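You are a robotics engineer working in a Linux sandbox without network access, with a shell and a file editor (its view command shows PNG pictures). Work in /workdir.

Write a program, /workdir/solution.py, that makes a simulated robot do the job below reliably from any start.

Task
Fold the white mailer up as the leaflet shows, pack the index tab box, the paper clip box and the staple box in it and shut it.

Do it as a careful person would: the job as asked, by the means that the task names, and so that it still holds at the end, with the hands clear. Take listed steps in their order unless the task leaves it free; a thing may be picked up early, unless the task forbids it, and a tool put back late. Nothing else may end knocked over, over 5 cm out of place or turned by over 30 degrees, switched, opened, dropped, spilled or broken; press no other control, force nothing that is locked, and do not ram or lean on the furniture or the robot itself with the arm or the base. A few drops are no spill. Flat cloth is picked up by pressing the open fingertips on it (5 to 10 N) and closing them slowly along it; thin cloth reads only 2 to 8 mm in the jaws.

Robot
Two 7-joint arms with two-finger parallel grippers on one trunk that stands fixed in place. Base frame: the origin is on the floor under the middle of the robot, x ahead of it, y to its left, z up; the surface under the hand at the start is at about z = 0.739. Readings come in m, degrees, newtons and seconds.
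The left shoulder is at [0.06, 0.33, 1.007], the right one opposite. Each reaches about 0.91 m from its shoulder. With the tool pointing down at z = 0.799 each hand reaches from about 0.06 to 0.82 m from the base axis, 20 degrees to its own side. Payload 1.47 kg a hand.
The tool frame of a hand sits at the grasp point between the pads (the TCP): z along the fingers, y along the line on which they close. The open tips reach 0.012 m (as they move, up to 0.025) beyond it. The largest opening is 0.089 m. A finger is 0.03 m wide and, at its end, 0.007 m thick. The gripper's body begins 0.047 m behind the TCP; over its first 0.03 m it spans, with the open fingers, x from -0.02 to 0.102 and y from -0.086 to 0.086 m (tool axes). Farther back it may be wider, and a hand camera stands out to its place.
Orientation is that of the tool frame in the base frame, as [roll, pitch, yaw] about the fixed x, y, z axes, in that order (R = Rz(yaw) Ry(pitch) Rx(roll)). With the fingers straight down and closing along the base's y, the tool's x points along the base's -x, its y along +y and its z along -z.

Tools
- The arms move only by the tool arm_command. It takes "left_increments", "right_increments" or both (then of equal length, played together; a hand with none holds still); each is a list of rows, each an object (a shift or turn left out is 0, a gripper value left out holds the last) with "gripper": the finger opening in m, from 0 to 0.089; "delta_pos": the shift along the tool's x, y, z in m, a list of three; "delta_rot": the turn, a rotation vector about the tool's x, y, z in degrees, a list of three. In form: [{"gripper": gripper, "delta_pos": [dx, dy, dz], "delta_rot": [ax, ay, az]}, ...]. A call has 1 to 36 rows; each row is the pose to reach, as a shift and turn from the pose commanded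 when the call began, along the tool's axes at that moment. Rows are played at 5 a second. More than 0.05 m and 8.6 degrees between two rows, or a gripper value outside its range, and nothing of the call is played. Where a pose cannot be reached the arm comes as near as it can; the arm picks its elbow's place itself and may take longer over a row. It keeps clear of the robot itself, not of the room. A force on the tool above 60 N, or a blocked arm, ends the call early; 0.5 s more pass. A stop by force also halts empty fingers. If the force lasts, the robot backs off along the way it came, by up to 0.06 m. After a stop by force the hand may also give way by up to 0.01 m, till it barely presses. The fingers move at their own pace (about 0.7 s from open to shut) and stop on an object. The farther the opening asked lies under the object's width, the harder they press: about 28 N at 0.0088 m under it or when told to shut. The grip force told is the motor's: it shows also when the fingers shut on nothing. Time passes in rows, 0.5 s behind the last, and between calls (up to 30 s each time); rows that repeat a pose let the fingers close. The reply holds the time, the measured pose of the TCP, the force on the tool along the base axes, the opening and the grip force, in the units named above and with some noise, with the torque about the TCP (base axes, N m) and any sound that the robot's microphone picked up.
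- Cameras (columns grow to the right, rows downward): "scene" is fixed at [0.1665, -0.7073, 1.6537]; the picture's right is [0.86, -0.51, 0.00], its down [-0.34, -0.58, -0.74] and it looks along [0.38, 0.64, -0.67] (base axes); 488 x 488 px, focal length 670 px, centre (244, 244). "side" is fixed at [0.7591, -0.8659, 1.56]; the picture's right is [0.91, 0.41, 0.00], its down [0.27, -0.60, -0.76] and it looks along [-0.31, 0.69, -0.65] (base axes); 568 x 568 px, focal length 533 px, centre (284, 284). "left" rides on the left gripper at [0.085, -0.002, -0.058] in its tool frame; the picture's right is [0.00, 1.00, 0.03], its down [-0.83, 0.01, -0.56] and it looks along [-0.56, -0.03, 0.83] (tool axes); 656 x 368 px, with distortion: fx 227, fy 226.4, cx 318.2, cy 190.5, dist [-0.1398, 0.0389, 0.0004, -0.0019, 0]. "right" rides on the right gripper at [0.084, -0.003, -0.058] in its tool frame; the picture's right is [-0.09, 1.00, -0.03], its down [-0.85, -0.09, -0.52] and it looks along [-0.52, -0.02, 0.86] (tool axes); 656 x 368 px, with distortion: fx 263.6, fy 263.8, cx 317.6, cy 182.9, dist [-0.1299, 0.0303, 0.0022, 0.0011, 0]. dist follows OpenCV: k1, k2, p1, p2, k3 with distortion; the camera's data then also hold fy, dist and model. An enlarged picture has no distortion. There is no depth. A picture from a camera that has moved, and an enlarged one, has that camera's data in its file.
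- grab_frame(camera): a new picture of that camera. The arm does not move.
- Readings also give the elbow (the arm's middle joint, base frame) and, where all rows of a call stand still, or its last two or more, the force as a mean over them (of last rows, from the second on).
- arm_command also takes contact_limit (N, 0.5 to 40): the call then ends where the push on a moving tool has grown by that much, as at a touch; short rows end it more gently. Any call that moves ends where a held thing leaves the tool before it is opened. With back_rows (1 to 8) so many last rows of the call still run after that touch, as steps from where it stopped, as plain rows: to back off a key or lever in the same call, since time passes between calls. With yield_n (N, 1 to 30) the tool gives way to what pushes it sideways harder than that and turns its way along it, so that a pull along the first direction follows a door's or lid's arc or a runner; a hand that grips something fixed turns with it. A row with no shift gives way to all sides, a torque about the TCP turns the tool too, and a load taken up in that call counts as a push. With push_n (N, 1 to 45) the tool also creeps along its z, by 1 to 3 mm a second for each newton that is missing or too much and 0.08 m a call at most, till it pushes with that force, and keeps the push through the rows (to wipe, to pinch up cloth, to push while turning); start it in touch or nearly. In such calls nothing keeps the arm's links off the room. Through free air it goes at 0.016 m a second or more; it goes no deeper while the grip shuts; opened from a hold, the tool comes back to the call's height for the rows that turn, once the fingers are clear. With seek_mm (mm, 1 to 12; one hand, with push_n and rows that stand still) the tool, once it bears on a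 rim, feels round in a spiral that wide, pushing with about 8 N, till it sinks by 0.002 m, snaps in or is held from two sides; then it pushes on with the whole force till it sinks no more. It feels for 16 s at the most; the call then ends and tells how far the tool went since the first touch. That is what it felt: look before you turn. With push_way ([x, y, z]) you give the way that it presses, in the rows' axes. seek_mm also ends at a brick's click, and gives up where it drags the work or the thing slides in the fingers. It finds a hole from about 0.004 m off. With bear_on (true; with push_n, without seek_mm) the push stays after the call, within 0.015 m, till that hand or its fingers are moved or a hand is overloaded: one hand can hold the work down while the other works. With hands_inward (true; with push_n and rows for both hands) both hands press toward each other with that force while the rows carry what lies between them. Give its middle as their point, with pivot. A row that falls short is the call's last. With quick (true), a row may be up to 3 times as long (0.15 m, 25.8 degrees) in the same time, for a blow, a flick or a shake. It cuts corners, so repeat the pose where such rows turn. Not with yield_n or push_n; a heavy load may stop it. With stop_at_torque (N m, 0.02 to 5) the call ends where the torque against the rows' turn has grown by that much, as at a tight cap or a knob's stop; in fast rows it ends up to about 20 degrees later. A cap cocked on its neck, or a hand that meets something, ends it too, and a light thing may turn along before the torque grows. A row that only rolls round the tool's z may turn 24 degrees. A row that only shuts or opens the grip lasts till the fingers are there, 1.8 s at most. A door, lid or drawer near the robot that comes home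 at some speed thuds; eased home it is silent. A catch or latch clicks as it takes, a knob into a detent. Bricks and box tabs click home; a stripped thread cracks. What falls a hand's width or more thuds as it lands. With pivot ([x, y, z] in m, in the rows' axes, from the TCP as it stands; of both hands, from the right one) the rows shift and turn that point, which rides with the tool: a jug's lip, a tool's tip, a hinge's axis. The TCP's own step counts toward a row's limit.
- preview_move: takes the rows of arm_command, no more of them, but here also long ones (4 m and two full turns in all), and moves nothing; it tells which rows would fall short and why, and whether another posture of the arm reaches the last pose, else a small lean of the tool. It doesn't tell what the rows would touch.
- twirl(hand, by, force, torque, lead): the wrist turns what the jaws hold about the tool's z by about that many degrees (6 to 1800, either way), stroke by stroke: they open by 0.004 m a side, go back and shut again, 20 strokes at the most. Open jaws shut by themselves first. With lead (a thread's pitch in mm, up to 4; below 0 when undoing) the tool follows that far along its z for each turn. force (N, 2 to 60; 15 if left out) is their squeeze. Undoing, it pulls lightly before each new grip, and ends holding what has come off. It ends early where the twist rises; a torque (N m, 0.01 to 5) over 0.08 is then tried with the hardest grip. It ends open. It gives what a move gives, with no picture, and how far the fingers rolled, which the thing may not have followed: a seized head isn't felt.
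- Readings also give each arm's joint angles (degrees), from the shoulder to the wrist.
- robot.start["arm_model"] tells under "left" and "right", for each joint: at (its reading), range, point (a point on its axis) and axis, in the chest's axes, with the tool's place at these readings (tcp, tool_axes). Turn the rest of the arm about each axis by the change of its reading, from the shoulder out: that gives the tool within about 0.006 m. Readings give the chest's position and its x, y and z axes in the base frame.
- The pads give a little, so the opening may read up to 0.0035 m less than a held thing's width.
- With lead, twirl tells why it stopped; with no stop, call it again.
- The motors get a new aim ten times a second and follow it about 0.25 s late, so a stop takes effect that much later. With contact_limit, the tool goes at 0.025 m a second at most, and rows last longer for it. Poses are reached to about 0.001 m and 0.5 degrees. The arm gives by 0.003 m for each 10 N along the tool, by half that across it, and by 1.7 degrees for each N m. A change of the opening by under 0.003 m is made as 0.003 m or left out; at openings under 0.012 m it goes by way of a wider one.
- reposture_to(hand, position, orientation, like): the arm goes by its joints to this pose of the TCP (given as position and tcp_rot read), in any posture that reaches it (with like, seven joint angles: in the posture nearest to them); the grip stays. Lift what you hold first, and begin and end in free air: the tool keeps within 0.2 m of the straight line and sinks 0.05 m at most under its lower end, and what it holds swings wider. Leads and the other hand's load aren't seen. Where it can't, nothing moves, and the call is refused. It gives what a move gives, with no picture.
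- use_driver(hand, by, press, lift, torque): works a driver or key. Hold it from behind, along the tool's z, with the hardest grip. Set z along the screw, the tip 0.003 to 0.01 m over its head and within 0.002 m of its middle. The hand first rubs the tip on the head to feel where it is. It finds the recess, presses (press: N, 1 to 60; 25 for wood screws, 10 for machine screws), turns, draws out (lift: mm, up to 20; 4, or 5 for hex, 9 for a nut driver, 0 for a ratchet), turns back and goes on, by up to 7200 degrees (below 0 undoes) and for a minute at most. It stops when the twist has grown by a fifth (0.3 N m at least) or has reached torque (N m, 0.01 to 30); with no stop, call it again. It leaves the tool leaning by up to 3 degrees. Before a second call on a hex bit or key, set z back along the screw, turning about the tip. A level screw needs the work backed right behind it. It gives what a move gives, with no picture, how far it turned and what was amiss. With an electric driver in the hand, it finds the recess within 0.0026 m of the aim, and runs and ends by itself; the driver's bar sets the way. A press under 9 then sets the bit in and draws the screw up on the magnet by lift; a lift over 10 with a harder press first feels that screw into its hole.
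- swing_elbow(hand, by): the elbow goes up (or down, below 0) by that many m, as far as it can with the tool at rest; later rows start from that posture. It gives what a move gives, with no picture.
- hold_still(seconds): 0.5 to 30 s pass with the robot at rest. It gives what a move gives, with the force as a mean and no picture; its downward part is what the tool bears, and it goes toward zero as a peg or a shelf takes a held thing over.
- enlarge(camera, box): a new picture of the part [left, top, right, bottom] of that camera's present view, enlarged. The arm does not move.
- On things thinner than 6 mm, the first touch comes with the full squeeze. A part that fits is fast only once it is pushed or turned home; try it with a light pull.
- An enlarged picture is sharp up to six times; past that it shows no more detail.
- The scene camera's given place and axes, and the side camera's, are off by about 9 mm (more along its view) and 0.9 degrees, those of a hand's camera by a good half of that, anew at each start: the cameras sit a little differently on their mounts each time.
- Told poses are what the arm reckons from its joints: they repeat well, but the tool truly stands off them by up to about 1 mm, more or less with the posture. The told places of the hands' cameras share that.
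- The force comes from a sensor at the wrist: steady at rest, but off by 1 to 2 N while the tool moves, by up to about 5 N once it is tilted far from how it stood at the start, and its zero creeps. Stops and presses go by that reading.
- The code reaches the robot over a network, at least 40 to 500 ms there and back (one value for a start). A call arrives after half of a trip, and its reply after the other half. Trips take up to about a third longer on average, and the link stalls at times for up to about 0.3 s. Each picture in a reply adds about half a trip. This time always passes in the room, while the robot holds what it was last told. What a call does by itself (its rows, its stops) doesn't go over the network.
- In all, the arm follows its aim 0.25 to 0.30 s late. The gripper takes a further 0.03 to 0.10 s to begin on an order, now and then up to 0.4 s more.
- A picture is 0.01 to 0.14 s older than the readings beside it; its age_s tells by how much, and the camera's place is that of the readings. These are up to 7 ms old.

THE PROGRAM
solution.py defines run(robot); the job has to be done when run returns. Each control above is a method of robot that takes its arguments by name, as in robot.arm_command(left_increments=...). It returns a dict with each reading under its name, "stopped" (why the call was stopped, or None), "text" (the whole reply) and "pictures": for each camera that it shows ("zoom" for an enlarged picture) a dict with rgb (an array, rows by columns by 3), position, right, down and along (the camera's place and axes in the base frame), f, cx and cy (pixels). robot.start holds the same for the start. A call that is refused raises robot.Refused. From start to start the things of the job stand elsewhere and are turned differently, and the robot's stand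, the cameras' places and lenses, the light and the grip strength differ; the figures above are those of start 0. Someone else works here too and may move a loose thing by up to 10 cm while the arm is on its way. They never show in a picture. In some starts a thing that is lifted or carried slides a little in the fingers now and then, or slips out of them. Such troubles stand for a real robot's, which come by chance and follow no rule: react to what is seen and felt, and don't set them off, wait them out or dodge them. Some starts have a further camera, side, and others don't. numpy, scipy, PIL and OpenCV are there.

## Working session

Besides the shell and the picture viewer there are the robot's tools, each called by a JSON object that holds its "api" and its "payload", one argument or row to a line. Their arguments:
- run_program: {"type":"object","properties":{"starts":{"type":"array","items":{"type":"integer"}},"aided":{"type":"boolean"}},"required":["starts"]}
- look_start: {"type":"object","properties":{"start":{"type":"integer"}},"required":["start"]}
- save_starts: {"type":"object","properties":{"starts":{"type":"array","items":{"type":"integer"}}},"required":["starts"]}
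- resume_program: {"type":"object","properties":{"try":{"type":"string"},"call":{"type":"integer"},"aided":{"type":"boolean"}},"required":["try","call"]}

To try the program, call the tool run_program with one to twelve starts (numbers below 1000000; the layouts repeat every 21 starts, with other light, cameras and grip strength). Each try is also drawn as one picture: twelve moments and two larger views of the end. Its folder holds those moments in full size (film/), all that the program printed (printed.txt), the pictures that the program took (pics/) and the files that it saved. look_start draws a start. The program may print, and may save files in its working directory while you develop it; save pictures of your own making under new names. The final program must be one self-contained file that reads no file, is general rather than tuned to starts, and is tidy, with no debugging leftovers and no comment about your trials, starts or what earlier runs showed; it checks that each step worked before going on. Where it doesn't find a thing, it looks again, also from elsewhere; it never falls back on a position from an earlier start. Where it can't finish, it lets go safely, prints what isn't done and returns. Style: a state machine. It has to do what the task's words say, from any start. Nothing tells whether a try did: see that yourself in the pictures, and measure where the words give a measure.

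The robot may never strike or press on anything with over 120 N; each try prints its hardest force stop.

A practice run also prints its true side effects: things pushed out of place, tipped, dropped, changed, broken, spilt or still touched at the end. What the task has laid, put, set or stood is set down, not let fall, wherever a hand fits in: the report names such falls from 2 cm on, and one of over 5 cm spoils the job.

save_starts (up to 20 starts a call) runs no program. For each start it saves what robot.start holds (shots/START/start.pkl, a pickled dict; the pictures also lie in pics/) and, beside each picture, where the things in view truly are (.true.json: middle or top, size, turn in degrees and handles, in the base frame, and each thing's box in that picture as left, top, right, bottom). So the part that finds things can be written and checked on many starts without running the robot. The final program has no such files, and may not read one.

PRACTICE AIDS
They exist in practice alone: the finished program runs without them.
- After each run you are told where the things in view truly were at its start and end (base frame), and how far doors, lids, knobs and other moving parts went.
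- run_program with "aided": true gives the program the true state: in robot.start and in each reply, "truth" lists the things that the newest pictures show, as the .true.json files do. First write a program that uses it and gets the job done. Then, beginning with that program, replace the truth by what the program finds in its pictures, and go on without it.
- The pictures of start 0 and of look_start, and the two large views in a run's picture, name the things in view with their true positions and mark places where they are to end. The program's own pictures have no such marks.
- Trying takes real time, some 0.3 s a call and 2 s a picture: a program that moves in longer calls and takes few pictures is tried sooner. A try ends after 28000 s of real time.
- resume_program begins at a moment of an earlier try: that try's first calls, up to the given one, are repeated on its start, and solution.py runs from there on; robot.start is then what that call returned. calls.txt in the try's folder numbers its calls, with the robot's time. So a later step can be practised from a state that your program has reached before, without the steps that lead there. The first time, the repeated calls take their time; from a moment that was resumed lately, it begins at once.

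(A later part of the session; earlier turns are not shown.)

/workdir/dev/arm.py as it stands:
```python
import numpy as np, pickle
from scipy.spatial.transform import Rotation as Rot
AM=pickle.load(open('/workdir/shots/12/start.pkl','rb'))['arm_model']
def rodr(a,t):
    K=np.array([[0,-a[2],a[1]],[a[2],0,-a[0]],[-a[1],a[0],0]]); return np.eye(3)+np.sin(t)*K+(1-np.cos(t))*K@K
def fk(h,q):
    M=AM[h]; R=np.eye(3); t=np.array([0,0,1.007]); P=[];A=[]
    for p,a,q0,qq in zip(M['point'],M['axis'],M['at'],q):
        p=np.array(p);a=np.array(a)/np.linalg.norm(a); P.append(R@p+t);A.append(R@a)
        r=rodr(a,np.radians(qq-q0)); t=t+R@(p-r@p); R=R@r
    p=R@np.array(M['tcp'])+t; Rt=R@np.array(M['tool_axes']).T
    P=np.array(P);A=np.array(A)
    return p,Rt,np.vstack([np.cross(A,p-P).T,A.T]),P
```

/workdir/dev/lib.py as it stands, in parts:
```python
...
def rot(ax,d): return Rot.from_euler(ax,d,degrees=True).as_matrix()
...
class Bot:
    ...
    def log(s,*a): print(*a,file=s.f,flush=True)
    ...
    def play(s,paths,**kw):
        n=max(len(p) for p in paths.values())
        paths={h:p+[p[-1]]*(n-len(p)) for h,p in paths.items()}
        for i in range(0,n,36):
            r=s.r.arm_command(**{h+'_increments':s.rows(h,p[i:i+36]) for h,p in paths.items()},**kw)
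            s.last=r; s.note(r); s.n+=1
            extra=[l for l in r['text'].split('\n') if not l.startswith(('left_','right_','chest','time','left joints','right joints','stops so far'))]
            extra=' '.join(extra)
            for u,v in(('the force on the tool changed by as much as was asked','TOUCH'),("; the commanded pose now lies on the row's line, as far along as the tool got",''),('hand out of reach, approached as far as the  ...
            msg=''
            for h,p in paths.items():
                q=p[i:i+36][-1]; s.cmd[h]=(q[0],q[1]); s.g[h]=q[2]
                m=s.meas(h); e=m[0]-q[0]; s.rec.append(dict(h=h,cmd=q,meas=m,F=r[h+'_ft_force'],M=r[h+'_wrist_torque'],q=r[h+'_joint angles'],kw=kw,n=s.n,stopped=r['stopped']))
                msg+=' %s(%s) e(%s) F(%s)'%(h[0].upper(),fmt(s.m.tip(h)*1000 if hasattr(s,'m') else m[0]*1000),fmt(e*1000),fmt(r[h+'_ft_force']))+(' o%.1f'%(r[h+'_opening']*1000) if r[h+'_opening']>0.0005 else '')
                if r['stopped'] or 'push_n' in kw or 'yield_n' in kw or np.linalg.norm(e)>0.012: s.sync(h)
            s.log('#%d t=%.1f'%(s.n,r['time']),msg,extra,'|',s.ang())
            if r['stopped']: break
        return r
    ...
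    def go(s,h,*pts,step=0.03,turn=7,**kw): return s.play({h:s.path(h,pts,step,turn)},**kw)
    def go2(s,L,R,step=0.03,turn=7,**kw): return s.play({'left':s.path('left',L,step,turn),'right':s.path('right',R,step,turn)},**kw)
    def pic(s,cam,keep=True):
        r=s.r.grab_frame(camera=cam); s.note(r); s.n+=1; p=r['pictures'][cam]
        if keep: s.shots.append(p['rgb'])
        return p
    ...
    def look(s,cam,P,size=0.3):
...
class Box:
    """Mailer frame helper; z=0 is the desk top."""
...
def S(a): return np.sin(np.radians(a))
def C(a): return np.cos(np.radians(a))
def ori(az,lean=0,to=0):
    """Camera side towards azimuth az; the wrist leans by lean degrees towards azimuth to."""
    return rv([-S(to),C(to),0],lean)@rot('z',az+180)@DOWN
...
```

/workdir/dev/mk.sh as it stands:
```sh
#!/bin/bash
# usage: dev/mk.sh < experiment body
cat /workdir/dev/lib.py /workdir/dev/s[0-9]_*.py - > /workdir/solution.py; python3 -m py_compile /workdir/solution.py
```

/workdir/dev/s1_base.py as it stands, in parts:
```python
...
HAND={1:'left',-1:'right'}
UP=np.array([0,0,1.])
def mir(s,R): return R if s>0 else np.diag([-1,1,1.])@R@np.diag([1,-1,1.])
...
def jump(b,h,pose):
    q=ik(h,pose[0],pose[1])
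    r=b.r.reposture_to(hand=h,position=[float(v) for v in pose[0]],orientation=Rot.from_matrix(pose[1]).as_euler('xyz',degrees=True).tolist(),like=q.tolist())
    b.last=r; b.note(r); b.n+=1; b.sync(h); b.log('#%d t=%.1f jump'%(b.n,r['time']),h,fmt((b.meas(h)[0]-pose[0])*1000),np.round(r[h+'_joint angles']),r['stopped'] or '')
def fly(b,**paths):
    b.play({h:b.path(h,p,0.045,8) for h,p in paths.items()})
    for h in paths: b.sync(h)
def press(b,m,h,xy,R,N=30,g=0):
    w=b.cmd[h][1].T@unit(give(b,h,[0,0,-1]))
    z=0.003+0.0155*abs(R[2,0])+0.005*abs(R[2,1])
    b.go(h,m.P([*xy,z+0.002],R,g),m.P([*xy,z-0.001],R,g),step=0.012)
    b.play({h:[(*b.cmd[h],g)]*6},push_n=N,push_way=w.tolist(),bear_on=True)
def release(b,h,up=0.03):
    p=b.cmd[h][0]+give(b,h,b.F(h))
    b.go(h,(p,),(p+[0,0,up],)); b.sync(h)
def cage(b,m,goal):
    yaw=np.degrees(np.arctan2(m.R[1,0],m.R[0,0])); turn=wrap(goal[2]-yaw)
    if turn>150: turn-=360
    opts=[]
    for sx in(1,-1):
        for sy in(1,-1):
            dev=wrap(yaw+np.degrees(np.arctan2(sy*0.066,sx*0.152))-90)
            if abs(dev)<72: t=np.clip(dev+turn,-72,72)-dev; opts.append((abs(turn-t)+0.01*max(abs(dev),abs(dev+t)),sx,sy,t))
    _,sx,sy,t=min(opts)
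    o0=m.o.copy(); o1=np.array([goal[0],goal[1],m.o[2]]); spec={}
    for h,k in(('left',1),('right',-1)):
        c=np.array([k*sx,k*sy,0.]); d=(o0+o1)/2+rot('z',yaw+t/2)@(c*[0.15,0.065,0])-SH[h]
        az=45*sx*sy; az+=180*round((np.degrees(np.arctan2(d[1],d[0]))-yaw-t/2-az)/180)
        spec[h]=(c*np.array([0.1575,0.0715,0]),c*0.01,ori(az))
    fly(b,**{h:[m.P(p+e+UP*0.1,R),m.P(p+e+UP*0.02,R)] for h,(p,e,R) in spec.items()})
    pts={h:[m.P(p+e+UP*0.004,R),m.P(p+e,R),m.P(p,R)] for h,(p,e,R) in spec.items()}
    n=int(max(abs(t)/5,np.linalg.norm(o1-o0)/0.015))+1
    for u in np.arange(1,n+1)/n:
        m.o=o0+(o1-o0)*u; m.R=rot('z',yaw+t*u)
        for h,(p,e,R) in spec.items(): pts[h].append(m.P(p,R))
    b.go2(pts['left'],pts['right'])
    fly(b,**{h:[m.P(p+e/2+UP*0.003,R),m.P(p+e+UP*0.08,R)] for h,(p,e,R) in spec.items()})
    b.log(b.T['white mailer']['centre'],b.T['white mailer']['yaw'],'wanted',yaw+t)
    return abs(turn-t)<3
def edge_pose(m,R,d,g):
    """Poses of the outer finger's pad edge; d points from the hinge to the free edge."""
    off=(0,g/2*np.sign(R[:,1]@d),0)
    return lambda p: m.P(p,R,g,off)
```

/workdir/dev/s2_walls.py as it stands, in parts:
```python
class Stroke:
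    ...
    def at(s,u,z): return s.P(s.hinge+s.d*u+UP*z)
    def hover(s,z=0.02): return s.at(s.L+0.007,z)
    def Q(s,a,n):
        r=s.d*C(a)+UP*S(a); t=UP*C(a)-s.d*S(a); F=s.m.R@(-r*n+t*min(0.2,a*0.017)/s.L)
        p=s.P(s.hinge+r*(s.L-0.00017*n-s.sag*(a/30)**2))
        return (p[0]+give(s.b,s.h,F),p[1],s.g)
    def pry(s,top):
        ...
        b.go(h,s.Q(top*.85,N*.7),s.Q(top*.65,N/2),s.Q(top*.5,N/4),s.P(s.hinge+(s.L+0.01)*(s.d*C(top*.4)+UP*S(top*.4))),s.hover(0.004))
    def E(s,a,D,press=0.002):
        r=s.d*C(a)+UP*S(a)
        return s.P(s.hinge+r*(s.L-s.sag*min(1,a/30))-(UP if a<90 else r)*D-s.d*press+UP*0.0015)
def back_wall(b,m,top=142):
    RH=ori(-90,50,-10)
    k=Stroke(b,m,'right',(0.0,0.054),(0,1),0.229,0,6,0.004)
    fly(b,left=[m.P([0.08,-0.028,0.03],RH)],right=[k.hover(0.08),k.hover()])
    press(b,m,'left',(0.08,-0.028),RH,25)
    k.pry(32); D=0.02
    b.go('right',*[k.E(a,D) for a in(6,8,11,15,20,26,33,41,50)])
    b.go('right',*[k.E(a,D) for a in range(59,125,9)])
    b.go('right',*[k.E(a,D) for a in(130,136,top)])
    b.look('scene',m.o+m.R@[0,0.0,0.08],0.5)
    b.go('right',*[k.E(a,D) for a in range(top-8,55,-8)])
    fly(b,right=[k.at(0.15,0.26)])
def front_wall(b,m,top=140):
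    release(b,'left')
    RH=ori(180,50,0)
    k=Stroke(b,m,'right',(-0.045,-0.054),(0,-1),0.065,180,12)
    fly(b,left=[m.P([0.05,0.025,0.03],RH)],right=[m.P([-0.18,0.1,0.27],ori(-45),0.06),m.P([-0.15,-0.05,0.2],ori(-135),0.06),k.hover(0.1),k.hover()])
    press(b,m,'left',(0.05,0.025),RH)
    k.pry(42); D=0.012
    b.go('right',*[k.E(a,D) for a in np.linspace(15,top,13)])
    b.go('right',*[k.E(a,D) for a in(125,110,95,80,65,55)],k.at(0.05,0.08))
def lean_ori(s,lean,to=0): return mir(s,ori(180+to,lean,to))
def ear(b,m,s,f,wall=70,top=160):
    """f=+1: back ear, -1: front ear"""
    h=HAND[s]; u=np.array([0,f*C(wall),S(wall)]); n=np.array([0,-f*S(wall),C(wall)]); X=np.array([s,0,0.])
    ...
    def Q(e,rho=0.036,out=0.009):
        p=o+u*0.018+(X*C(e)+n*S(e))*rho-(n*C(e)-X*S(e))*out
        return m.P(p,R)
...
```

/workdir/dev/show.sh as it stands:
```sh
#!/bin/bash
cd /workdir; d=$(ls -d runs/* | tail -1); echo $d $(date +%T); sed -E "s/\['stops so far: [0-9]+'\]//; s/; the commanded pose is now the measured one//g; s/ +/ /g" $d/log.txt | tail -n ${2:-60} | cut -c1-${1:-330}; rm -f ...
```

```bash
cd /workdir
python3 - <<'EOF'
s=open('dev/s1_base.py').read()
a=s.index('        az=45*sx*sy'); z=s.index("    b.log(b.T['white mailer']['centre']")
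s=s[:a]+'''        az=-45*sx*sy; az+=180*round((np.degrees(np.arctan2(d[1],d[0]))-yaw-t/2-az)/180)
        spec[h]=(c*np.array([0.153,0.067,0]),c*0.008,edge_pose(m,ori(az,6,np.degrees(np.arctan2(c[1],c[0]))),c,0.06))
    fly(b,**{h:[P(p+e+UP*0.1),P(p+e+UP*0.02)] for h,(p,e,P) in spec.items()})
    pts={h:[P(p+e+UP*0.004),P(p+e),P(p)] for h,(p,e,P) in spec.items()}
    n=int(max(abs(t)/5,np.linalg.norm(o1-o0)/0.015))+1
    for u in np.arange(1,n+1)/n:
        m.o=o0+(o1-o0)*u; m.R=rot('z',yaw+t*u)
        for h,(p,e,P) in spec.items(): pts[h].append(P(p))
    b.go2(pts['left'],pts['right'])
    fly(b,**{h:[P(p+e/2),P(p+e+UP*0.08)] for h,(p,e,P) in spec.items()})
'''+s[z:]
open('dev/s1_base.py','w').write(s)
s=open('dev/s2_walls.py').read()
a=s.index('    def E(s,a'); z=s.index('def lean_ori')
s=s[:a]+'''    def E(s,a,D,press=0.002):
        r=s.d*C(a)+UP*S(a)
        return s.P(s.hinge+r*s.L-(UP+s.d*0.09 if a<85 else r)*D-s.d*press+UP*0.0015)
def back_wall(b,m,top=147):
    RH=ori(-90,45,0)
    k=Stroke(b,m,'right',(0.035,0.054),(0,1),0.229,0,5.5,0.003)
    fly(b,left=[m.P([0.14,-0.02,0.03],RH)],right=[k.hover(0.08),k.hover()])
    press(b,m,'left',(0.14,-0.02),RH)
    k.pry(36); D=0.016
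    E=lambda a: k.E(a,D,np.interp(a,[20,45,70],[0.003,0.002,0.001]))
    b.go('right',*[E(a) for a in(5,8,11,15,20,26)])
    b.go('right',*[E(a) for a in(33,41,50)])
    b.go('right',*[E(a) for a in range(59,125,9)])
    b.go('right',*[E(a) for a in(130,138,top)])
    b.look('scene',m.o+m.R@[0,0.0,0.08],0.5)
    b.go('right',*[E(a) for a in range(top-8,55,-8)],step=0.04)
    fly(b,right=[k.at(0.15,0.26)])
def front_wall(b,m,top=142):
    release(b,'left')
    RH=ori(-90,35,0)
    k=Stroke(b,m,'right',(-0.05,-0.054),(0,-1),0.065,180,12)
    fly(b,left=[m.P([0.02,0.022,0.03],RH)],right=[m.P([-0.18,0.1,0.27],ori(-45),0.06),m.P([-0.15,-0.05,0.2],ori(-135),0.06),k.hover(0.1),k.hover()])
    press(b,m,'left',(0.02,0.022),RH)
    k.pry(42); D=0.012
    b.go('right',*[k.E(a,D) for a in np.linspace(15,top,13)])
    b.go('right',*[k.E(a,D) for a in(125,110,95,80,65,55)],k.at(0.05,0.08))
'''+s[z:]
open('dev/s2_walls.py','w').write(s)
s=open('dev/lib.py').read()
s=s.replace("np.linalg.norm(e)>0.012","np.linalg.norm(e)>0.025")
open('dev/lib.py','w').write(s)
EOF
dev/mk.sh <<'EOF'
def ex(b):
    m=Box(b)
    jump(b,'right',(np.array([0.45,-0.25,0.95]),ori(0)))
    jump(b,'left',(np.array([0.45,0.25,0.95]),ori(0)))
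    while not cage(b,m,(0.54,0,90)): m=Box(b)
    m=Box(b)
    back_wall(b,m); m=Box(b); front_wall(b,m); m=Box(b)
    fly(b,right=[m.P([-0.2,-0.09,0.1],ori(-90))])
    ear(b,m,-1,-1); ear(b,m,-1,1)
    b.look('scene',m.o+m.R@[0,0.0,0.05],0.4)
EOF
```

```text
(no output)
```

{"api": "run_program", "payload": {
  "starts": [16],
  "aided": true
}}

```text
start 16: the program ran to its end; ended at 86 s after 39 calls; force stops 0; side effects: starter box is still touched; picture: runs/019_start16/film.png
truly, at the start (base frame, m): white mailer middle [0.547, 0.064, 0.747], turned 75.0 degrees; index tab box middle [0.861, -0.062, 0.754], turned -39.0 degrees; white mailer inside top [0.543, 0.065, 0.749], turned 75.0 degrees; paper clip box middle [0.587, 0.354, 0.754], turned 56.0 degrees; staple box middle [0.793, -0.363, 0.754], turned -168.0 degrees; white mailer right outer wall middle [0.58, 0.185, 0.747], turned to -0.0 degrees (shut 90.0, open 0.0); white mailer right wall top middle [0.59, 0.22, 0.747], turned to 0.0 degrees (shut 90.0, open 0.0); white mailer right back ear middle [0.495, 0.196, 0.747], turned to 0.0 degrees (shut 90.0, open 0.0); white mailer right inner wall middle [0.599, 0.254, 0.747], turned to 0.0 degrees (shut 90.0, open 0.0); white mailer right front ear middle [0.659, 0.151, 0.747], turned to -0.0 degrees (shut 90.0, open 0.0); white mailer right lid wing middle [0.409, 0.211, 0.747], turned to 0.0 degrees (shut 90.0, open 0.0); white mailer back wall middle [0.463, 0.087, 0.747], turned to -0.0 degrees (shut 90.0, open 0.0); white mailer front wall middle [0.63, 0.041, 0.747], turned to 0.0 degrees (shut 90.0, open 0.0); white mailer left inner wall middle [0.495, -0.126, 0.747], turned to 0.0 degrees (shut 90.0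, open 0.0); white mailer lid middle [0.381, 0.109, 0.747], turned to -0.0 degrees (shut 90.0, open 0.0); white mailer left wall top middle [0.504, -0.092, 0.747], turned to 0.0 degrees (shut 90.0, open 0.0)
truly, at the end (base frame, m): white mailer middle [0.536, 0.0, 0.747], turned 88.0 degrees; index tab box middle [0.861, -0.062, 0.754], turned -39.0 degrees; white mailer inside top [0.532, 0.0, 0.749], turned 88.0 degrees; paper clip box middle [0.587, 0.354, 0.754], turned 56.0 degrees; staple box middle [0.793, -0.363, 0.754], turned -168.0 degrees; white mailer back wall middle [0.465, 0.003, 0.775], turned to 59.4 degrees (shut 90.0, open 0.0); white mailer left wall top middle [0.529, -0.162, 0.747], turned to -0.0 degrees (shut 90.0, open 0.0); white mailer left outer wall middle [0.531, -0.126, 0.747], turned to 0.1 degrees (shut 90.0, open 0.0); white mailer left inner wall middle [0.528, -0.197, 0.747], turned to 0.0 degrees (shut 90.0, open 0.0); white mailer right back ear middle [0.471, 0.117, 0.774], turned to 0.1 degrees (shut 90.0, open 0.0); white mailer left back ear middle [0.482, -0.094, 0.786], turned to 74.7 degrees (shut 90.0, open 0.0); white mailer left front ear middle [0.582, -0.096, 0.786], turned to 78.7 degrees (shut 90.0, open 0.0); white mailer right outer wall middle [0.541, 0.126, 0.747], turned to 0.0 degrees (shut 90.0, open 0.0); white mailer front wall middle [0.607, -0.003, 0.775], turned to 58.5 degrees (shut 90.0, open 0.0); white mailer left lid wing middle [0.43, -0.101, 0.854], turned to -0.0 degrees (shut 90.0, open 0.0); white mailer lid middle [0.434, 0.004, 0.854], turned to 14.4 degrees (shut 90.0, open 0.0)
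truly, parts that move: white mailer right outer wall turns from 90 (shut) to 0 (open) degrees: -0 at the start, -0.1 to 0.1 on the way, 0 at the end; white mailer right wall top turns from 90 (shut) to 0 (open) degrees: 0 at the start, 0 to 1 on the way, 0.9 at the end; white mailer right back ear turns from 90 (shut) to 0 (open) degrees: 0 at the start, 0 to 0.1 on the way, 0.1 at the end; white mailer right inner wall turns from 90 (shut) to 0 (open) degrees: 0 at the start, 0 to 0 on the way, 0 at the end; white mailer right front ear turns from 90 (shut) to 0 (open) degrees: -0 at the start, -2.2 to 0.3 on the way, -1.1 at the end; white mailer right lid wing turns from 90 (shut) to 0 (open) degrees: 0 at the start, 0 to 0 on the way, -0 at the end; white mailer back wall turns from 90 (shut) to 0 (open) degrees: -0 at the start, -0.1 to 126.1 on the way, 59.4 at the end; white mailer front wall turns from 90 (shut) to 0 (open) degrees: 0 at the start, 0 to 136.2 on the way, 58.5 at the end
```

```bash
cd /workdir && dev/show.sh 200
```

```text
runs/019_start16 16:52:20
#1 t=4.0 jump right -0.4 -0.5 -0.2 [ 14. -13. -2. 133. -0. 59. 12.] 
#2 t=8.2 jump left 0.0 0.1 -0.1 [ 10. -12. 1. 133. 0. 59. 12.] 
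#3 t=10.5 L(139.5 53.8 22.8) e(0.0 -0.5 -0.3) F(0.0 0.0 -0.1) o60.0 R(-139.4 -53.9 22.2) e(0.2 0.5 -0.9) F(-0.1 0.2 -0.1) o60.0 | 
#4 t=12.8 L(131.7 46.6 3.5) e(-0.7 -0.2 0.4) F(-0.4 1.2 0.0) o60.0 R(-132.2 -46.4 4.0) e(0.5 -0.3 0.9) F(0.6 -0.6 -0.1) o60.0 | 
#5 t=14.9 L(139.7 54.2 83.6) e(-0.3 -0.2 0.5) F(-0.1 0.0 0.0) o60.0 R(-140.0 -54.2 83.5) e(0.3 -0.1 0.4) F(-0.1 0.4 0.0) o60.0 | 
[0.537, -0.001, 0.747] 88.0 wanted 90.0
#6 t=17.8 L(139.8 -20.7 30.3) e(0.6 -0.2 0.3) F(0.2 0.1 -0.2) R(33.0 261.6 22.5) e(-1.6 -1.9 -0.1) F(-0.2 0.3 0.4) o60.0 | 
#7 t=19.1 L(139.7 -19.8 6.3) e(-0.2 -0.2 0.6) F(-1.3 0.8 2.4) | 
#8 t=21.0 L(139.7 -19.7 6.2) e(-0.5 -0.1 0.4) F(-2.4 -0.4 34.1) | rwt=1
#9 t=22.9 R(34.8 252.5 2.8) e(-3.6 -0.0 -0.7) F(-5.4 -0.2 -0.2) o60.9 | rwt=1
#10 t=25.2 R(33.8 201.9 133.9) e(0.4 -0.7 0.3) F(0.2 0.2 0.2) o60.0 | l=5 rwt=1
#11 t=27.1 R(34.6 260.2 6.7) e(-0.1 -0.4 0.1) F(0.5 0.4 0.7) o60.0 | l=4 rwt=1
#12 t=29.1 R(34.1 228.4 88.7) e(-2.6 -0.7 -0.0) F(-4.5 -1.6 1.4) o60.9 | bw=8 l=21 rwt=1 tf=4
#13 t=30.8 R(34.3 168.5 164.3) e(-0.4 -0.7 0.7) F(-1.6 -0.1 0.3) o60.4 | bw=25 l=32 rwt=1 tf=6
#14 t=34.7 R(35.0 -89.4 185.9) e(-0.3 -0.0 1.1) F(0.0 0.2 1.7) o60.0 | bw=98 l=33 rwt=1 tf=5
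#15 t=37.0 R(35.9 -155.7 121.0) e(0.2 0.9 0.9) F(-0.3 -0.7 0.7) o60.0 | bw=126 l=28 rwt=1 tf=4
 pic 0 bw=126 l=28 rwt=1 tf=4
#17 t=40.1 R(35.2 138.3 184.9) e(0.8 0.2 0.5) F(0.1 0.2 0.3) o60.0 | bw=62 l=15 rwt=1 tf=2
#18 t=41.2 R(34.9 174.7 263.5) e(-0.6 -0.1 0.9) F(0.3 -0.1 0.0) o60.0 | bw=61 l=15 rwt=1 tf=1
#19 t=42.5 L(138.8 -19.7 34.6) e(-5.8 2.4 -19.3) F(0.0 0.2 0.0) | bw=61 l=15 rwt=1 tf=1
#20 t=49.2 L(19.7 22.3 30.6) e(-0.3 -0.2 0.6) F(-0.1 0.3 0.1) R(-50.4 -96.9 23.3) e(0.8 -0.4 0.7) F(0.1 0.2 -0.2) o60.0 | bw=61 l=15 rwt=1
#21 t=50.5 L(20.3 21.3 5.3) e(0.7 0.4 0.4) F(0.0 0.2 0.2) | bw=61 l=15 rwt=1
#22 t=52.4 L(20.3 21.2 3.9) e(0.3 0.6 -1.2) F(1.1 -1.6 32.4) | bw=61 l=15 rwt=1
#23 t=54.3 R(-50.7 -86.6 3.6) e(6.3 -2.8 3.4) F(10.1 -1.1 0.4) o62.1 | bw=61 fw=1 l=15 rwt=1
#24 t=56.6 R(-51.1 -69.6 44.7) e(6.4 -2.3 6.2) F(10.2 -0.4 3.6) o62.1 | bw=61 fw=41 l=15 rwt=1
#25 t=59.1 R(-49.5 -95.9 6.5) e(-0.2 0.5 -0.1) F(0.0 0.0 0.0) o60.0 | bw=61 fw=17 l=15 rwt=1
#26 t=62.5 R(-49.4 16.5 41.3) e(2.9 0.4 4.3) F(2.7 0.7 5.6) o60.9 | bw=61 fw=136 lfe=-2 l=15 rfe=-2
#27 t=64.8 R(-50.3 -74.0 81.6) e(-0.1 -0.3 -1.0) F(0.1 0.0 -0.1) o60.0 | bw=61 fw=69 lfe=-1 l=15 rfe=-1 rwt=1
#28 t=67.9 R(-199.1 -90.1 100.0) e(0.1 0.8 -0.0) F(0.1 0.2 0.3) | bw=61 fw=69 lfe=-1 l=15 rfe=-1 rwt=1
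#29 t=71.5 R(-151.2 -89.6 24.9) e(-0.5 -1.2 -0.1) F(-0.6 1.2 -0.2) | bw=61 fw=69 lfe=-1 l=15 rfe=-1 rwt=1
#30 t=73.8 R(-99.5 -27.1 30.5) e(0.7 0.0 -0.2) F(-0.1 0.2 -0.6) | bw=61 fw=77 lfe=92 l=15 rfe=-1
#31 t=75.5 R(-59.2 -40.9 24.7) e(0.2 0.6 -0.8) F(-1.3 1.2 0.6) | bw=61 fw=59 lfe=153 l=15 rfe=-1 rwt=1
 pic 1 bw=61 fw=59 lfe=153 l=15 rfe=-1 rwt=1
#33 t=77.7 R(-139.9 -0.2 70.0) e(0.1 0.2 0.0) F(-0.6 1.7 -0.3) | bw=61 fw=58 lfe=79 l=15
#34 t=79.2 R(-149.6 89.7 23.8) e(0.3 0.4 -1.2) F(-0.8 1.1 -0.2) | bw=61 fw=58 l=15 rfe=-1
#35 t=81.5 R(-99.9 26.3 30.8) e(0.0 -0.3 0.2) F(-0.7 0.5 -0.3) | bw=67 fw=58 lbe=90 lfe=79 l=15
#36 t=83.2 R(-62.4 39.7 25.0) e(0.8 -2.7 -0.5) F(0.5 -4.4 -1.7) | bw=59 fw=58 lbe=145 lfe=79 l=15 rfe=-1
 pic 2 bw=59 fw=58 lbe=145 lfe=79 l=15 rfe=-1
#38 t=85.3 R(-140.1 0.3 70.8) e(-0.4 -0.0 0.9) F(-0.7 1.3 -0.2) | bw=59 fw=58 lbe=75 lfe=79 l=14
 pic 3 bw=59 fw=58 lbe=75 lfe=79 l=14
```

View /tmp/m.png

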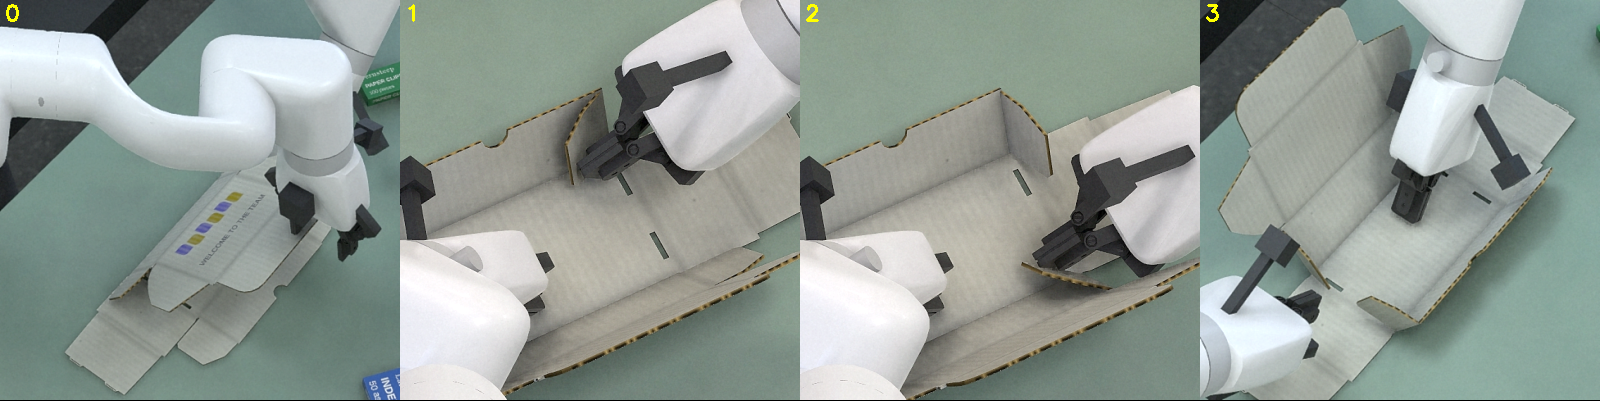

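```bash
cd /workdir
cat > dev/s3_side.py <<'EOF'
def side_up(b,m,s,top=105):
    h=HAND[s]
    k=Stroke(b,m,h,(s*0.162,-0.025),(s,0),0.070,-90,8)
    fly(b,**{h:[m.P([s*0.2,0,0.09],lean_ori(s,30),0.06),k.hover(0.06),k.hover()]})
    k.pry(42)
    k=Stroke(b,m,h,(s*0.093,-0.005),(s,0),0.139,-90,8)
    E=lambda a: k.E(a,0.015,0.004)
    b.go(h,*[E(a) for a in(8,12,18,26,35,45)])
    b.go(h,*[E(a) for a in np.linspace(55,top,6)])
    see(b,m,s)
    b.go(h,*[E(a) for a in(90,75,60,48)],k.at(0.125,0.1))
def see(b,m,s): b.look('scene',m.o+m.R@[s*0.07,0.0,0.05],0.26)
def roll_pose(m,s,phi,r,g,lean,y=-0.004):
    R=mir(s,ori(-90,lean,0)); d=np.array([-s,0,0.])
    return edge_pose(m,R,d,g)([s*(0.0865-r*S(phi)-0.003*max(0,-C(phi))),y,0.068+r*C(phi)])
def roll(b,m,s):
    h=HAND[s]; Q=lambda *a: roll_pose(m,s,*a)
    fly(b,**{h:[m.P([s*0.21,-0.004,0.09],mir(s,ori(-90,25,0)),0)]})
    b.go(h,Q(-65,0.08,0,25),Q(-30,0.06,0,25),Q(0,0.055,0,25),Q(20,0.055,0.01,22),Q(40,0.053,0.03,20)); see(b,m,s)
    b.go(h,Q(60,0.052,0.055,18),Q(75,0.051,0.062,16),Q(90,0.05,0.062,15)); see(b,m,s)
    b.go(h,Q(105,0.048,0.057,12),Q(120,0.046,0.05,9),Q(135,0.044,0.042,6)); see(b,m,s)
    b.go(h,Q(150,0.042,0.032,3),Q(165,0.04,0.021,0)); see(b,m,s)
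    p=Q(180,0.04,0.011,0); b.go(h,p,p); see(b,m,s)
    b.go(h,(None,None,0.0),(None,None,0.0)); see(b,m,s); b.pic(h)
EOF
dev/mk.sh <<'EOF'
def ex(b):
    b.pic('scene',False); m=Box(b)
    side_up(b,m,-1); roll(b,m,-1)
EOF
```

```text
(no output)
```

{"api": "resume_program", "payload": {
  "try": "019_start16",
  "call": 39,
  "aided": true
}}

```text
start 16: the program ran to its end; ended at 120 s after 25 calls; force stops 0; side effects: starter box is still touched; starter box left inner is still touched; picture: runs/020_start16/film.png
truly, at the start (base frame, m): white mailer middle [0.547, 0.064, 0.747], turned 75.0 degrees; index tab box middle [0.861, -0.062, 0.754], turned -39.0 degrees; white mailer inside top [0.543, 0.065, 0.749], turned 75.0 degrees; paper clip box middle [0.587, 0.354, 0.754], turned 56.0 degrees; staple box middle [0.793, -0.363, 0.754], turned -168.0 degrees; white mailer right outer wall middle [0.58, 0.185, 0.747], turned to -0.0 degrees (shut 90.0, open 0.0); white mailer right wall top middle [0.59, 0.22, 0.747], turned to 0.0 degrees (shut 90.0, open 0.0); white mailer right back ear middle [0.495, 0.196, 0.747], turned to 0.0 degrees (shut 90.0, open 0.0); white mailer right inner wall middle [0.599, 0.254, 0.747], turned to 0.0 degrees (shut 90.0, open 0.0); white mailer right front ear middle [0.659, 0.151, 0.747], turned to -0.0 degrees (shut 90.0, open 0.0); white mailer right lid wing middle [0.409, 0.211, 0.747], turned to 0.0 degrees (shut 90.0, open 0.0); white mailer back wall middle [0.463, 0.087, 0.747], turned to -0.0 degrees (shut 90.0, open 0.0); white mailer front wall middle [0.63, 0.041, 0.747], turned to 0.0 degrees (shut 90.0, open 0.0); white mailer left inner wall middle [0.495, -0.126, 0.747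], turned to 0.0 degrees (shut 90.0, open 0.0); white mailer lid middle [0.381, 0.109, 0.747], turned to -0.0 degrees (shut 90.0, open 0.0); white mailer left wall top middle [0.504, -0.092, 0.747], turned to 0.0 degrees (shut 90.0, open 0.0)
truly, at the end (base frame, m): white mailer middle [0.536, 0.0, 0.747], turned 87.0 degrees; index tab box middle [0.861, -0.062, 0.754], turned -39.0 degrees; white mailer inside top [0.532, 0.001, 0.749], turned 87.0 degrees; paper clip box middle [0.587, 0.354, 0.754], turned 56.0 degrees; staple box middle [0.793, -0.363, 0.754], turned -168.0 degrees; white mailer left inner wall middle [0.531, -0.113, 0.809], turned to 99.3 degrees (shut 90.0, open 0.0); white mailer left outer wall middle [0.531, -0.117, 0.77], turned to 43.6 degrees (shut 90.0, open 0.0); white mailer left front ear middle [0.581, -0.096, 0.786], turned to 79.7 degrees (shut 90.0, open 0.0); white mailer left wall top middle [0.53, -0.142, 0.795], turned to 16.9 degrees (shut 90.0, open 0.0); white mailer back wall middle [0.465, 0.003, 0.775], turned to 58.1 degrees (shut 90.0, open 0.0); white mailer left back ear middle [0.482, -0.09, 0.786], turned to 82.3 degrees (shut 90.0, open 0.0); white mailer right back ear middle [0.471, 0.117, 0.774], turned to 0.1 degrees (shut 90.0, open 0.0); white mailer right outer wall middle [0.541, 0.126, 0.747], turned to 0.1 degrees (shut 90.0, open 0.0); white mailer front wall middle [0.606, -0.003, 0.775], turned to 60.1 degrees (shut 90.0, open 0.0); white mailer right front ear middle [0.611, 0.111, 0.774], turned to -1.1 degrees (shut 90.0, open 0.0); white mailer lid middle [0.432, 0.005, 0.852], turned to 14.4 degrees (shut 90.0, open 0.0)
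truly, parts that move: white mailer right outer wall turns from 90 (shut) to 0 (open) degrees: -0 at the start, -0.1 to 0.1 on the way, 0.1 at the end; white mailer right wall top turns from 90 (shut) to 0 (open) degrees: 0 at the start, 0 to 1 on the way, 0.9 at the end; white mailer right back ear turns from 90 (shut) to 0 (open) degrees: 0 at the start, 0 to 0.1 on the way, 0.1 at the end; white mailer right inner wall turns from 90 (shut) to 0 (open) degrees: 0 at the start, 0 to 0 on the way, 0 at the end; white mailer right front ear turns from 90 (shut) to 0 (open) degrees: -0 at the start, -2.2 to 0.3 on the way, -1.1 at the end; white mailer right lid wing turns from 90 (shut) to 0 (open) degrees: 0 at the start, 0 to 0 on the way, -0 at the end; white mailer back wall turns from 90 (shut) to 0 (open) degrees: -0 at the start, -0.1 to 126.1 on the way, 58.1 at the end; white mailer front wall turns from 90 (shut) to 0 (open) degrees: 0 at the start, 0 to 136.2 on the way, 60.1 at the end
```

```bash
cd /workdir && dev/show.sh 220
```

```text
runs/020_start16 16:56:16
#2 t=89.8 R(-208.5 -25.9 23.1) e(0.9 0.6 0.5) F(0.1 0.2 0.0) o60.0 | bw=59 fw=58 lfe=79 l=14 rfe=-1 rwt=1
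#3 t=91.8 R(-200.1 -24.7 2.7) e(0.1 -4.9 -0.7) F(0.1 -6.0 0.6) o61.2 | bw=59 fw=58 lbe=75 lfe=79 l=14 rfe=-1
#4 t=92.7 R(-199.9 -24.7 2.8) e(0.1 -6.0 -0.7) F(0.8 -7.1 0.6) o61.5 | bw=59 fw=58 lbe=75 lfe=79 l=14 rfe=-1
#5 t=95.0 R(-182.3 -24.7 48.2) e(0.9 -5.4 1.3) F(0.7 -7.2 4.1) o61.5 | bw=59 fw=58 lbe=75 lfe=79 liw=27 lwt=15 l=14 rfe=-1
#6 t=96.7 R(-208.7 -24.3 5.8) e(-0.7 -0.7 -0.8) F(0.1 -0.1 0.1) o60.0 | bw=59 fw=58 lfe=79 liw=9 l=14 rfe=-1 rwt=1
#7 t=98.6 R(-157.1 -4.6 87.1) e(-0.4 -1.0 -0.4) F(1.3 -1.9 0.6) o60.4 | bw=59 fw=58 lbe=75 lfe=79 liw=29 low=20 lwt=17 l=14
#8 t=100.7 R(-27.0 -4.4 123.9) e(-0.6 0.1 0.0) F(-0.5 -0.1 1.5) o60.0 | bw=58 fw=58 lbe=86 lfe=86 liw=28 low=85 lwt=18 l=14 rfe=-1
 pic 0 bw=58 fw=58 lbe=86 lfe=86 liw=28 low=85 lwt=18 l=14 rfe=-1
#11 t=103.6 R(-188.1 -4.8 102.2) e(-0.2 -0.0 -0.4) F(-0.1 0.2 0.1) o60.0 | bw=58 fw=58 lfe=79 liw=13 low=40 lwt=6 l=14 rfe=-1 rwt=1
#12 t=104.9 R(-209.6 -3.9 90.2) e(-0.0 0.4 0.2) F(-0.4 0.6 -0.3) | bw=58 fw=58 lbe=75 liw=11 low=35 lwt=5 l=14 rfe=-1 rwt=1
#13 t=107.2 R(-66.3 -4.3 103.5) e(0.2 0.1 -0.0) F(-1.3 0.4 1.8) o29.9 | bw=57 fw=58 lbe=75 lfe=79 liw=59 low=62 lwt=22 rfe=-1
 pic 1 bw=57 fw=58 lbe=75 lfe=79 liw=59 low=62 lwt=22 rfe=-1
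#15 t=108.9 R(-67.2 -5.6 61.6) e(1.5 -0.7 1.1) F(-0.3 -0.4 2.9) o64.8 | bw=56 fw=58 lbe=96 lfe=93 liw=95 low=54 lwt=20 rfe=-1
 pic 2 bw=56 fw=58 lbe=96 lfe=93 liw=95 low=54 lwt=20 rfe=-1
#17 t=110.4 R(-71.6 -6.6 41.3) e(2.6 2.4 5.9) F(-2.0 2.3 8.7) o47.3 | bw=57 fw=59 lbe=107 lfe=104 liw=96 low=63 lwt=18 l=14 rfe=-1
 pic 3 bw=57 fw=59 lbe=107 lfe=104 liw=96 low=63 lwt=18 l=14 rfe=-1
#19 t=111.8 R(-81.2 -6.9 36.2) e(2.7 2.2 6.3) F(-0.2 1.7 9.7) o33.7 | bw=57 fw=59 lbe=90 lfe=88 liw=98 low=50 lwt=18 l=14 rfe=-1
 pic 4 bw=57 fw=59 lbe=88 lfe=86 liw=98 low=48 lwt=17 l=14 rfe=-1
#21 t=113.1 R(-86.8 -6.3 33.7) e(2.2 2.0 5.4) F(-0.9 0.7 10.0) o30.4 | bw=58 fw=60 lbe=82 lfe=80 liw=99 low=44 lwt=17 l=14 rfe=-1
 pic 5 bw=58 fw=60 lbe=82 lfe=80 liw=99 low=44 lwt=17 l=14 rfe=-1
#23 t=119.2 R(-87.0 -6.3 33.5) e(2.2 1.8 5.2) F(-0.7 0.5 9.7) o30.4 | bw=58 fw=60 lbe=82 lfe=80 liw=99 low=44 lwt=17 l=14 rfe=-1
 pic 6 bw=58 fw=60 lbe=82 lfe=80 liw=99 low=44 lwt=17 l=14 rfe=-1
```

View /tmp/m.png

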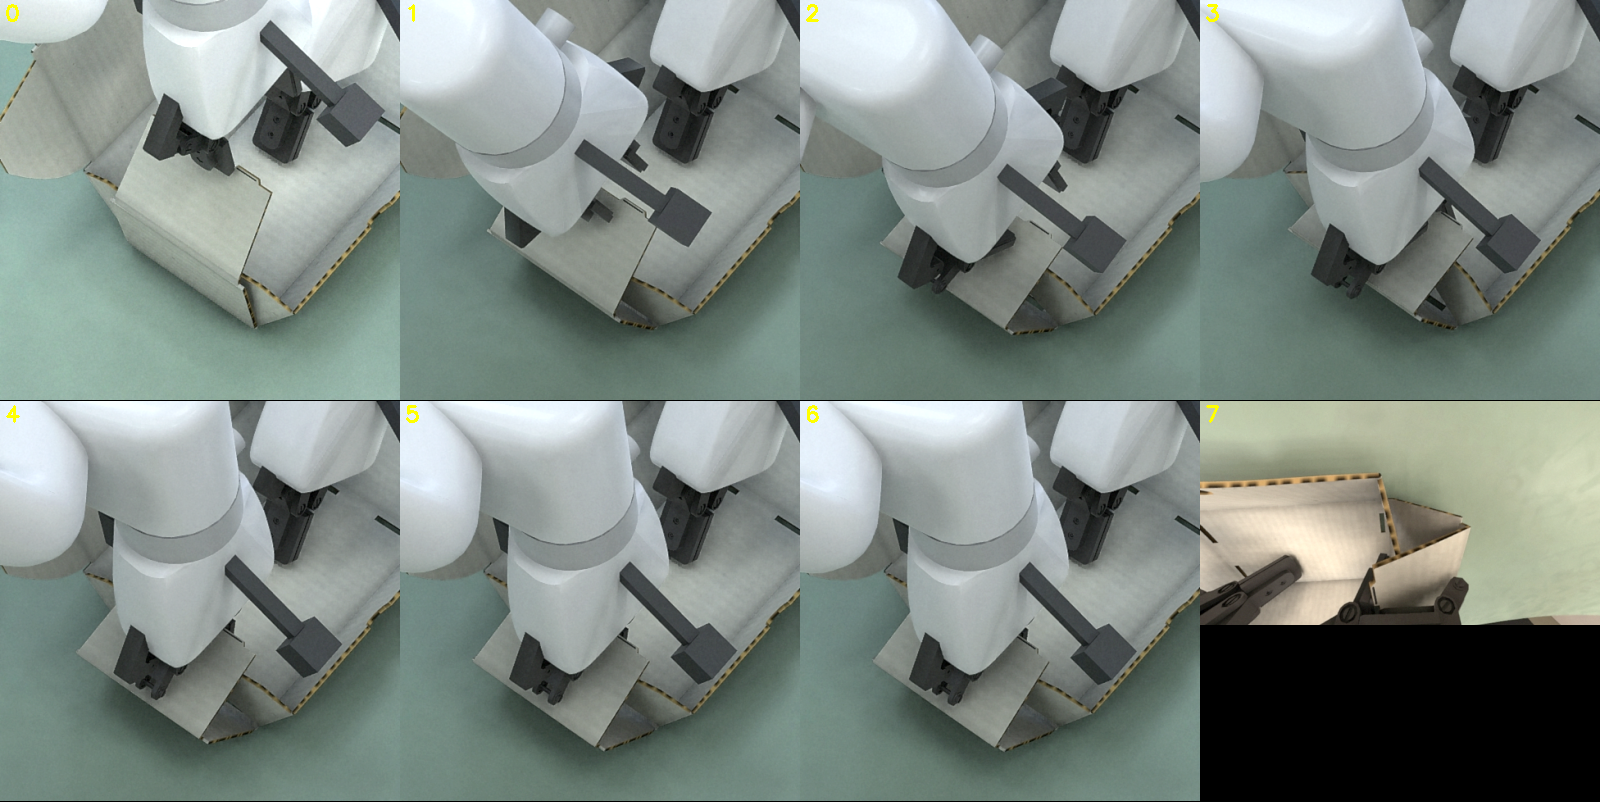

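```bash
cd /workdir && python3 - <<'EOF'
s=open('dev/s3_side.py').read()
s=s[:s.index('def roll_pose')]+'''def roll_pose(m,s,al,be,lean,r=0.055,g=None,y=-0.004):
    T=np.array([0.093,0.0015])+0.0655*np.array([C(al),S(al)]); w=np.interp(be-al,[0,100,180],[10,25,80])+al
    n=np.array([S(be),-C(be)]); ey=np.array([-C(lean),S(lean)]); ez=np.array([S(lean),C(lean)])
    I=T+0.0065*np.array([C(w),S(w)])+r*np.array([C(be),S(be)])+n*(0.0015+0.005*max(0,-n@ey))
    if g is None:
        no=np.array([S(al),-C(al)]); g=max((I-T)@ey+0.0015,((T-I)@no+0.0015)/-(ey@no))
    return edge_pose(m,mir(s,ori(-90,lean,0)),np.array([-s,0,0.]),g)([s*I[0],y,I[1]])
def roll(b,m,s):
    h=HAND[s]; Q=lambda *a,**k: roll_pose(m,s,*a,**k)
    fly(b,**{h:[m.P([s*0.21,-0.004,0.08],mir(s,ori(-90,25,0)),0)]})
    b.go(h,*[Q(a,be,25,g=0) for a,be in((35,55),(48,78),(62,98),(76,118),(87,135),(88,152),(88,168))])
    b.go(h,*[Q(88,170,25,g=g) for g in(0.02,0.04,0.06,0.08)],Q(88,180,22,g=0.085)); see(b,m,s)
    b.go(h,Q(90,182,20),Q(90,195,14),Q(90,210,8,0.052)); see(b,m,s)
    b.go(h,Q(90,225,4,0.048),Q(90,240,0,0.044)); see(b,m,s)
    b.go(h,Q(90,255,0,0.041)); b.pic(h)
    p=Q(90,270,0,0.04); b.go(h,p,p); b.pic(h)
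    b.go(h,(None,None,0.0)); see(b,m,s); b.pic(h)
'''
open('dev/s3_side.py','w').write(s)
EOF
dev/mk.sh <<'EOF'
def ex(b):
    b.pic('scene',False); m=Box(b)
    roll(b,m,-1)
EOF
grep -n "" runs/020_start16/calls.txt | sed -n '9,13p;48,52p'
```

```text
9:9 22.9 s arm_command
10:10 25.2 s arm_command
11:11 27.1 s arm_command
12:12 29.1 s arm_command
13:13 30.8 s arm_command
48:48 100.8 s grab_frame
49:49 101.0 s enlarge
50:50 103.6 s arm_command
51:51 104.9 s arm_command
52:52 107.2 s arm_command
```

{"api": "resume_program", "payload": {
  "try": "020_start16",
  "call": 50,
  "aided": true
}}

```text
start 16: the program ran to its end; ended at 122 s after 17 calls; force stops 0; side effects: starter box is still touched; starter box left inner is still touched; picture: runs/021_start16/film.png
truly, at the start (base frame, m): white mailer middle [0.547, 0.064, 0.747], turned 75.0 degrees; index tab box middle [0.861, -0.062, 0.754], turned -39.0 degrees; white mailer inside top [0.543, 0.065, 0.749], turned 75.0 degrees; paper clip box middle [0.587, 0.354, 0.754], turned 56.0 degrees; staple box middle [0.793, -0.363, 0.754], turned -168.0 degrees; white mailer right outer wall middle [0.58, 0.185, 0.747], turned to -0.0 degrees (shut 90.0, open 0.0); white mailer right wall top middle [0.59, 0.22, 0.747], turned to 0.0 degrees (shut 90.0, open 0.0); white mailer right back ear middle [0.495, 0.196, 0.747], turned to 0.0 degrees (shut 90.0, open 0.0); white mailer right inner wall middle [0.599, 0.254, 0.747], turned to 0.0 degrees (shut 90.0, open 0.0); white mailer right front ear middle [0.659, 0.151, 0.747], turned to -0.0 degrees (shut 90.0, open 0.0); white mailer right lid wing middle [0.409, 0.211, 0.747], turned to 0.0 degrees (shut 90.0, open 0.0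); white mailer back wall middle [0.463, 0.087, 0.747], turned to -0.0 degrees (shut 90.0, open 0.0); white mailer front wall middle [0.63, 0.041, 0.747], turned to 0.0 degrees (shut 90.0, open 0.0); white mailer left inner wall middle [0.495, -0.126, 0.747], turned to 0.0 degrees (shut 90.0, open 0.0); white mailer lid middle [0.381, 0.109, 0.747], turned to -0.0 degrees (shut 90.0, open 0.0); white mailer left wall top middle [0.504, -0.092, 0.747], turned to 0.0 degrees (shut 90.0, open 0.0)
truly, at the end (base frame, m): white mailer middle [0.536, 0.0, 0.747], turned 88.0 degrees; index tab box middle [0.861, -0.062, 0.754], turned -39.0 degrees; white mailer inside top [0.532, 0.0, 0.749], turned 88.0 degrees; paper clip box middle [0.587, 0.354, 0.754], turned 56.0 degrees; staple box middle [0.793, -0.363, 0.754], turned -168.0 degrees; white mailer left inner wall middle [0.531, -0.109, 0.812], turned to 90.4 degrees (shut 90.0, open 0.0); white mailer left outer wall middle [0.531, -0.115, 0.771], turned to 47.8 degrees (shut 90.0, open 0.0); white mailer left wall top middle [0.53, -0.138, 0.799], turned to 22.5 degrees (shut 90.0, open 0.0); white mailer left front ear middle [0.582, -0.096, 0.786], turned to 78.7 degrees (shut 90.0, open 0.0); white mailer left back ear middle [0.482, -0.098, 0.785], turned to 64.0 degrees (shut 90.0, open 0.0); white mailer back wall middle [0.467, 0.003, 0.776], turned to 62.2 degrees (shut 90.0, open 0.0); white mailer right outer wall middle [0.541, 0.126, 0.747], turned to 0.1 degrees (shut 90.0, open 0.0); white mailer front wall middle [0.607, -0.003, 0.775], turned to 58.5 degrees (shut 90.0, open 0.0); white mailer left lid wing middle [0.435, -0.101, 0.856], turned to -0.0 degrees (shut 90.0, open 0.0); white mailer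 lid middle [0.439, 0.004, 0.856], turned to 14.0 degrees (shut 90.0, open 0.0); white mailer right front ear middle [0.611, 0.111, 0.773], turned to -1.1 degrees (shut 90.0, open 0.0)
truly, parts that move: white mailer right outer wall turns from 90 (shut) to 0 (open) degrees: -0 at the start, -0 to 0.1 on the way, 0.1 at the end; white mailer right wall top turns from 90 (shut) to 0 (open) degrees: 0 at the start, 0 to 0.9 on the way, 0.9 at the end; white mailer right back ear turns from 90 (shut) to 0 (open) degrees: 0 at the start, 0 to 0.1 on the way, 0.1 at the end; white mailer right inner wall turns from 90 (shut) to 0 (open) degrees: 0 at the start, 0 to 0 on the way, 0 at the end; white mailer right front ear turns from 90 (shut) to 0 (open) degrees: -0 at the start, -1.1 to -0 on the way, -1.1 at the end; white mailer right lid wing turns from 90 (shut) to 0 (open) degrees: 0 at the start, 0 to 0 on the way, 0 at the end; white mailer back wall turns from 90 (shut) to 0 (open) degrees: -0 at the start, -0 to 62.2 on the way, 62.2 at the end; white mailer front wall turns from 90 (shut) to 0 (open) degrees: 0 at the start, 0 to 58.5 on the way, 58.5 at the end
```

```bash
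cd /workdir && dev/show.sh 220
```

```text
runs/021_start16 16:58:45
#2 t=105.2 R(-209.8 -4.7 80.4) e(0.6 0.2 0.4) F(0.0 0.7 -0.1) | bw=58 fw=58 lbe=75 liw=11 low=32 lwt=5 l=14 rfe=-1 rwt=1
#3 t=107.9 R(-39.8 -3.3 86.3) e(-0.6 -0.2 0.3) F(-0.7 0.8 2.0) | bw=57 fw=58 lbe=98 lfe=98 liw=43 low=94 lwt=27 l=14 rfe=-1
#4 t=109.6 R(-79.1 -3.6 61.8) e(-0.5 -1.8 3.3) F(-2.3 -1.1 7.3) o84.8 | bw=60 fw=58 lbe=63 lfe=79 liw=80 low=46 lwt=32 l=14
 pic 0 bw=60 fw=58 lbe=62 lfe=79 liw=80 low=46 lwt=32 l=14
#7 t=111.6 R(-67.2 -3.2 49.1) e(-0.7 1.6 4.7) F(-1.7 2.2 8.3) o55.9 | bw=56 fw=58 lbe=96 lfe=80 liw=80 low=74 lwt=28 rfe=-1
 pic 1 bw=56 fw=58 lbe=96 lfe=80 liw=80 low=74 lwt=28 rfe=-1
#9 t=112.9 R(-66.9 -3.8 49.9) e(0.2 11.8 16.4) F(-6.1 9.7 24.7) o37.2 | bw=56 fw=58 lbe=88 lfe=79 liw=93 low=69 lwt=17 rfe=-1
 pic 2 bw=56 fw=58 lbe=88 lfe=79 liw=93 low=69 lwt=17 rfe=-1
#11 t=114.6 R(-72.3 -4.0 50.1) e(0.2 11.8 19.5) F(-8.5 8.5 30.2) o33.2 | bw=58 fw=58 lbe=77 lfe=79 liw=97 low=61 lwt=14 rfe=-1
#13 t=116.0 R(-85.4 -3.6 35.1) e(-0.2 4.3 6.4) F(-1.0 5.1 10.4) o36.7 | bw=61 fw=58 lbe=65 lfe=79 liw=90 low=50 lwt=22 l=14 rfe=-1
#15 t=121.9 R(-87.4 -3.4 34.7) e(-0.5 2.3 6.0) F(-2.2 2.1 11.0) o36.0 | bw=62 fw=58 lbe=64 lfe=79 liw=90 low=48 lwt=22 l=14 rfe=-1
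 pic 5 bw=62 fw=58 lbe=64 lfe=79 liw=90 low=48 lwt=22 l=14 rfe=-1
```

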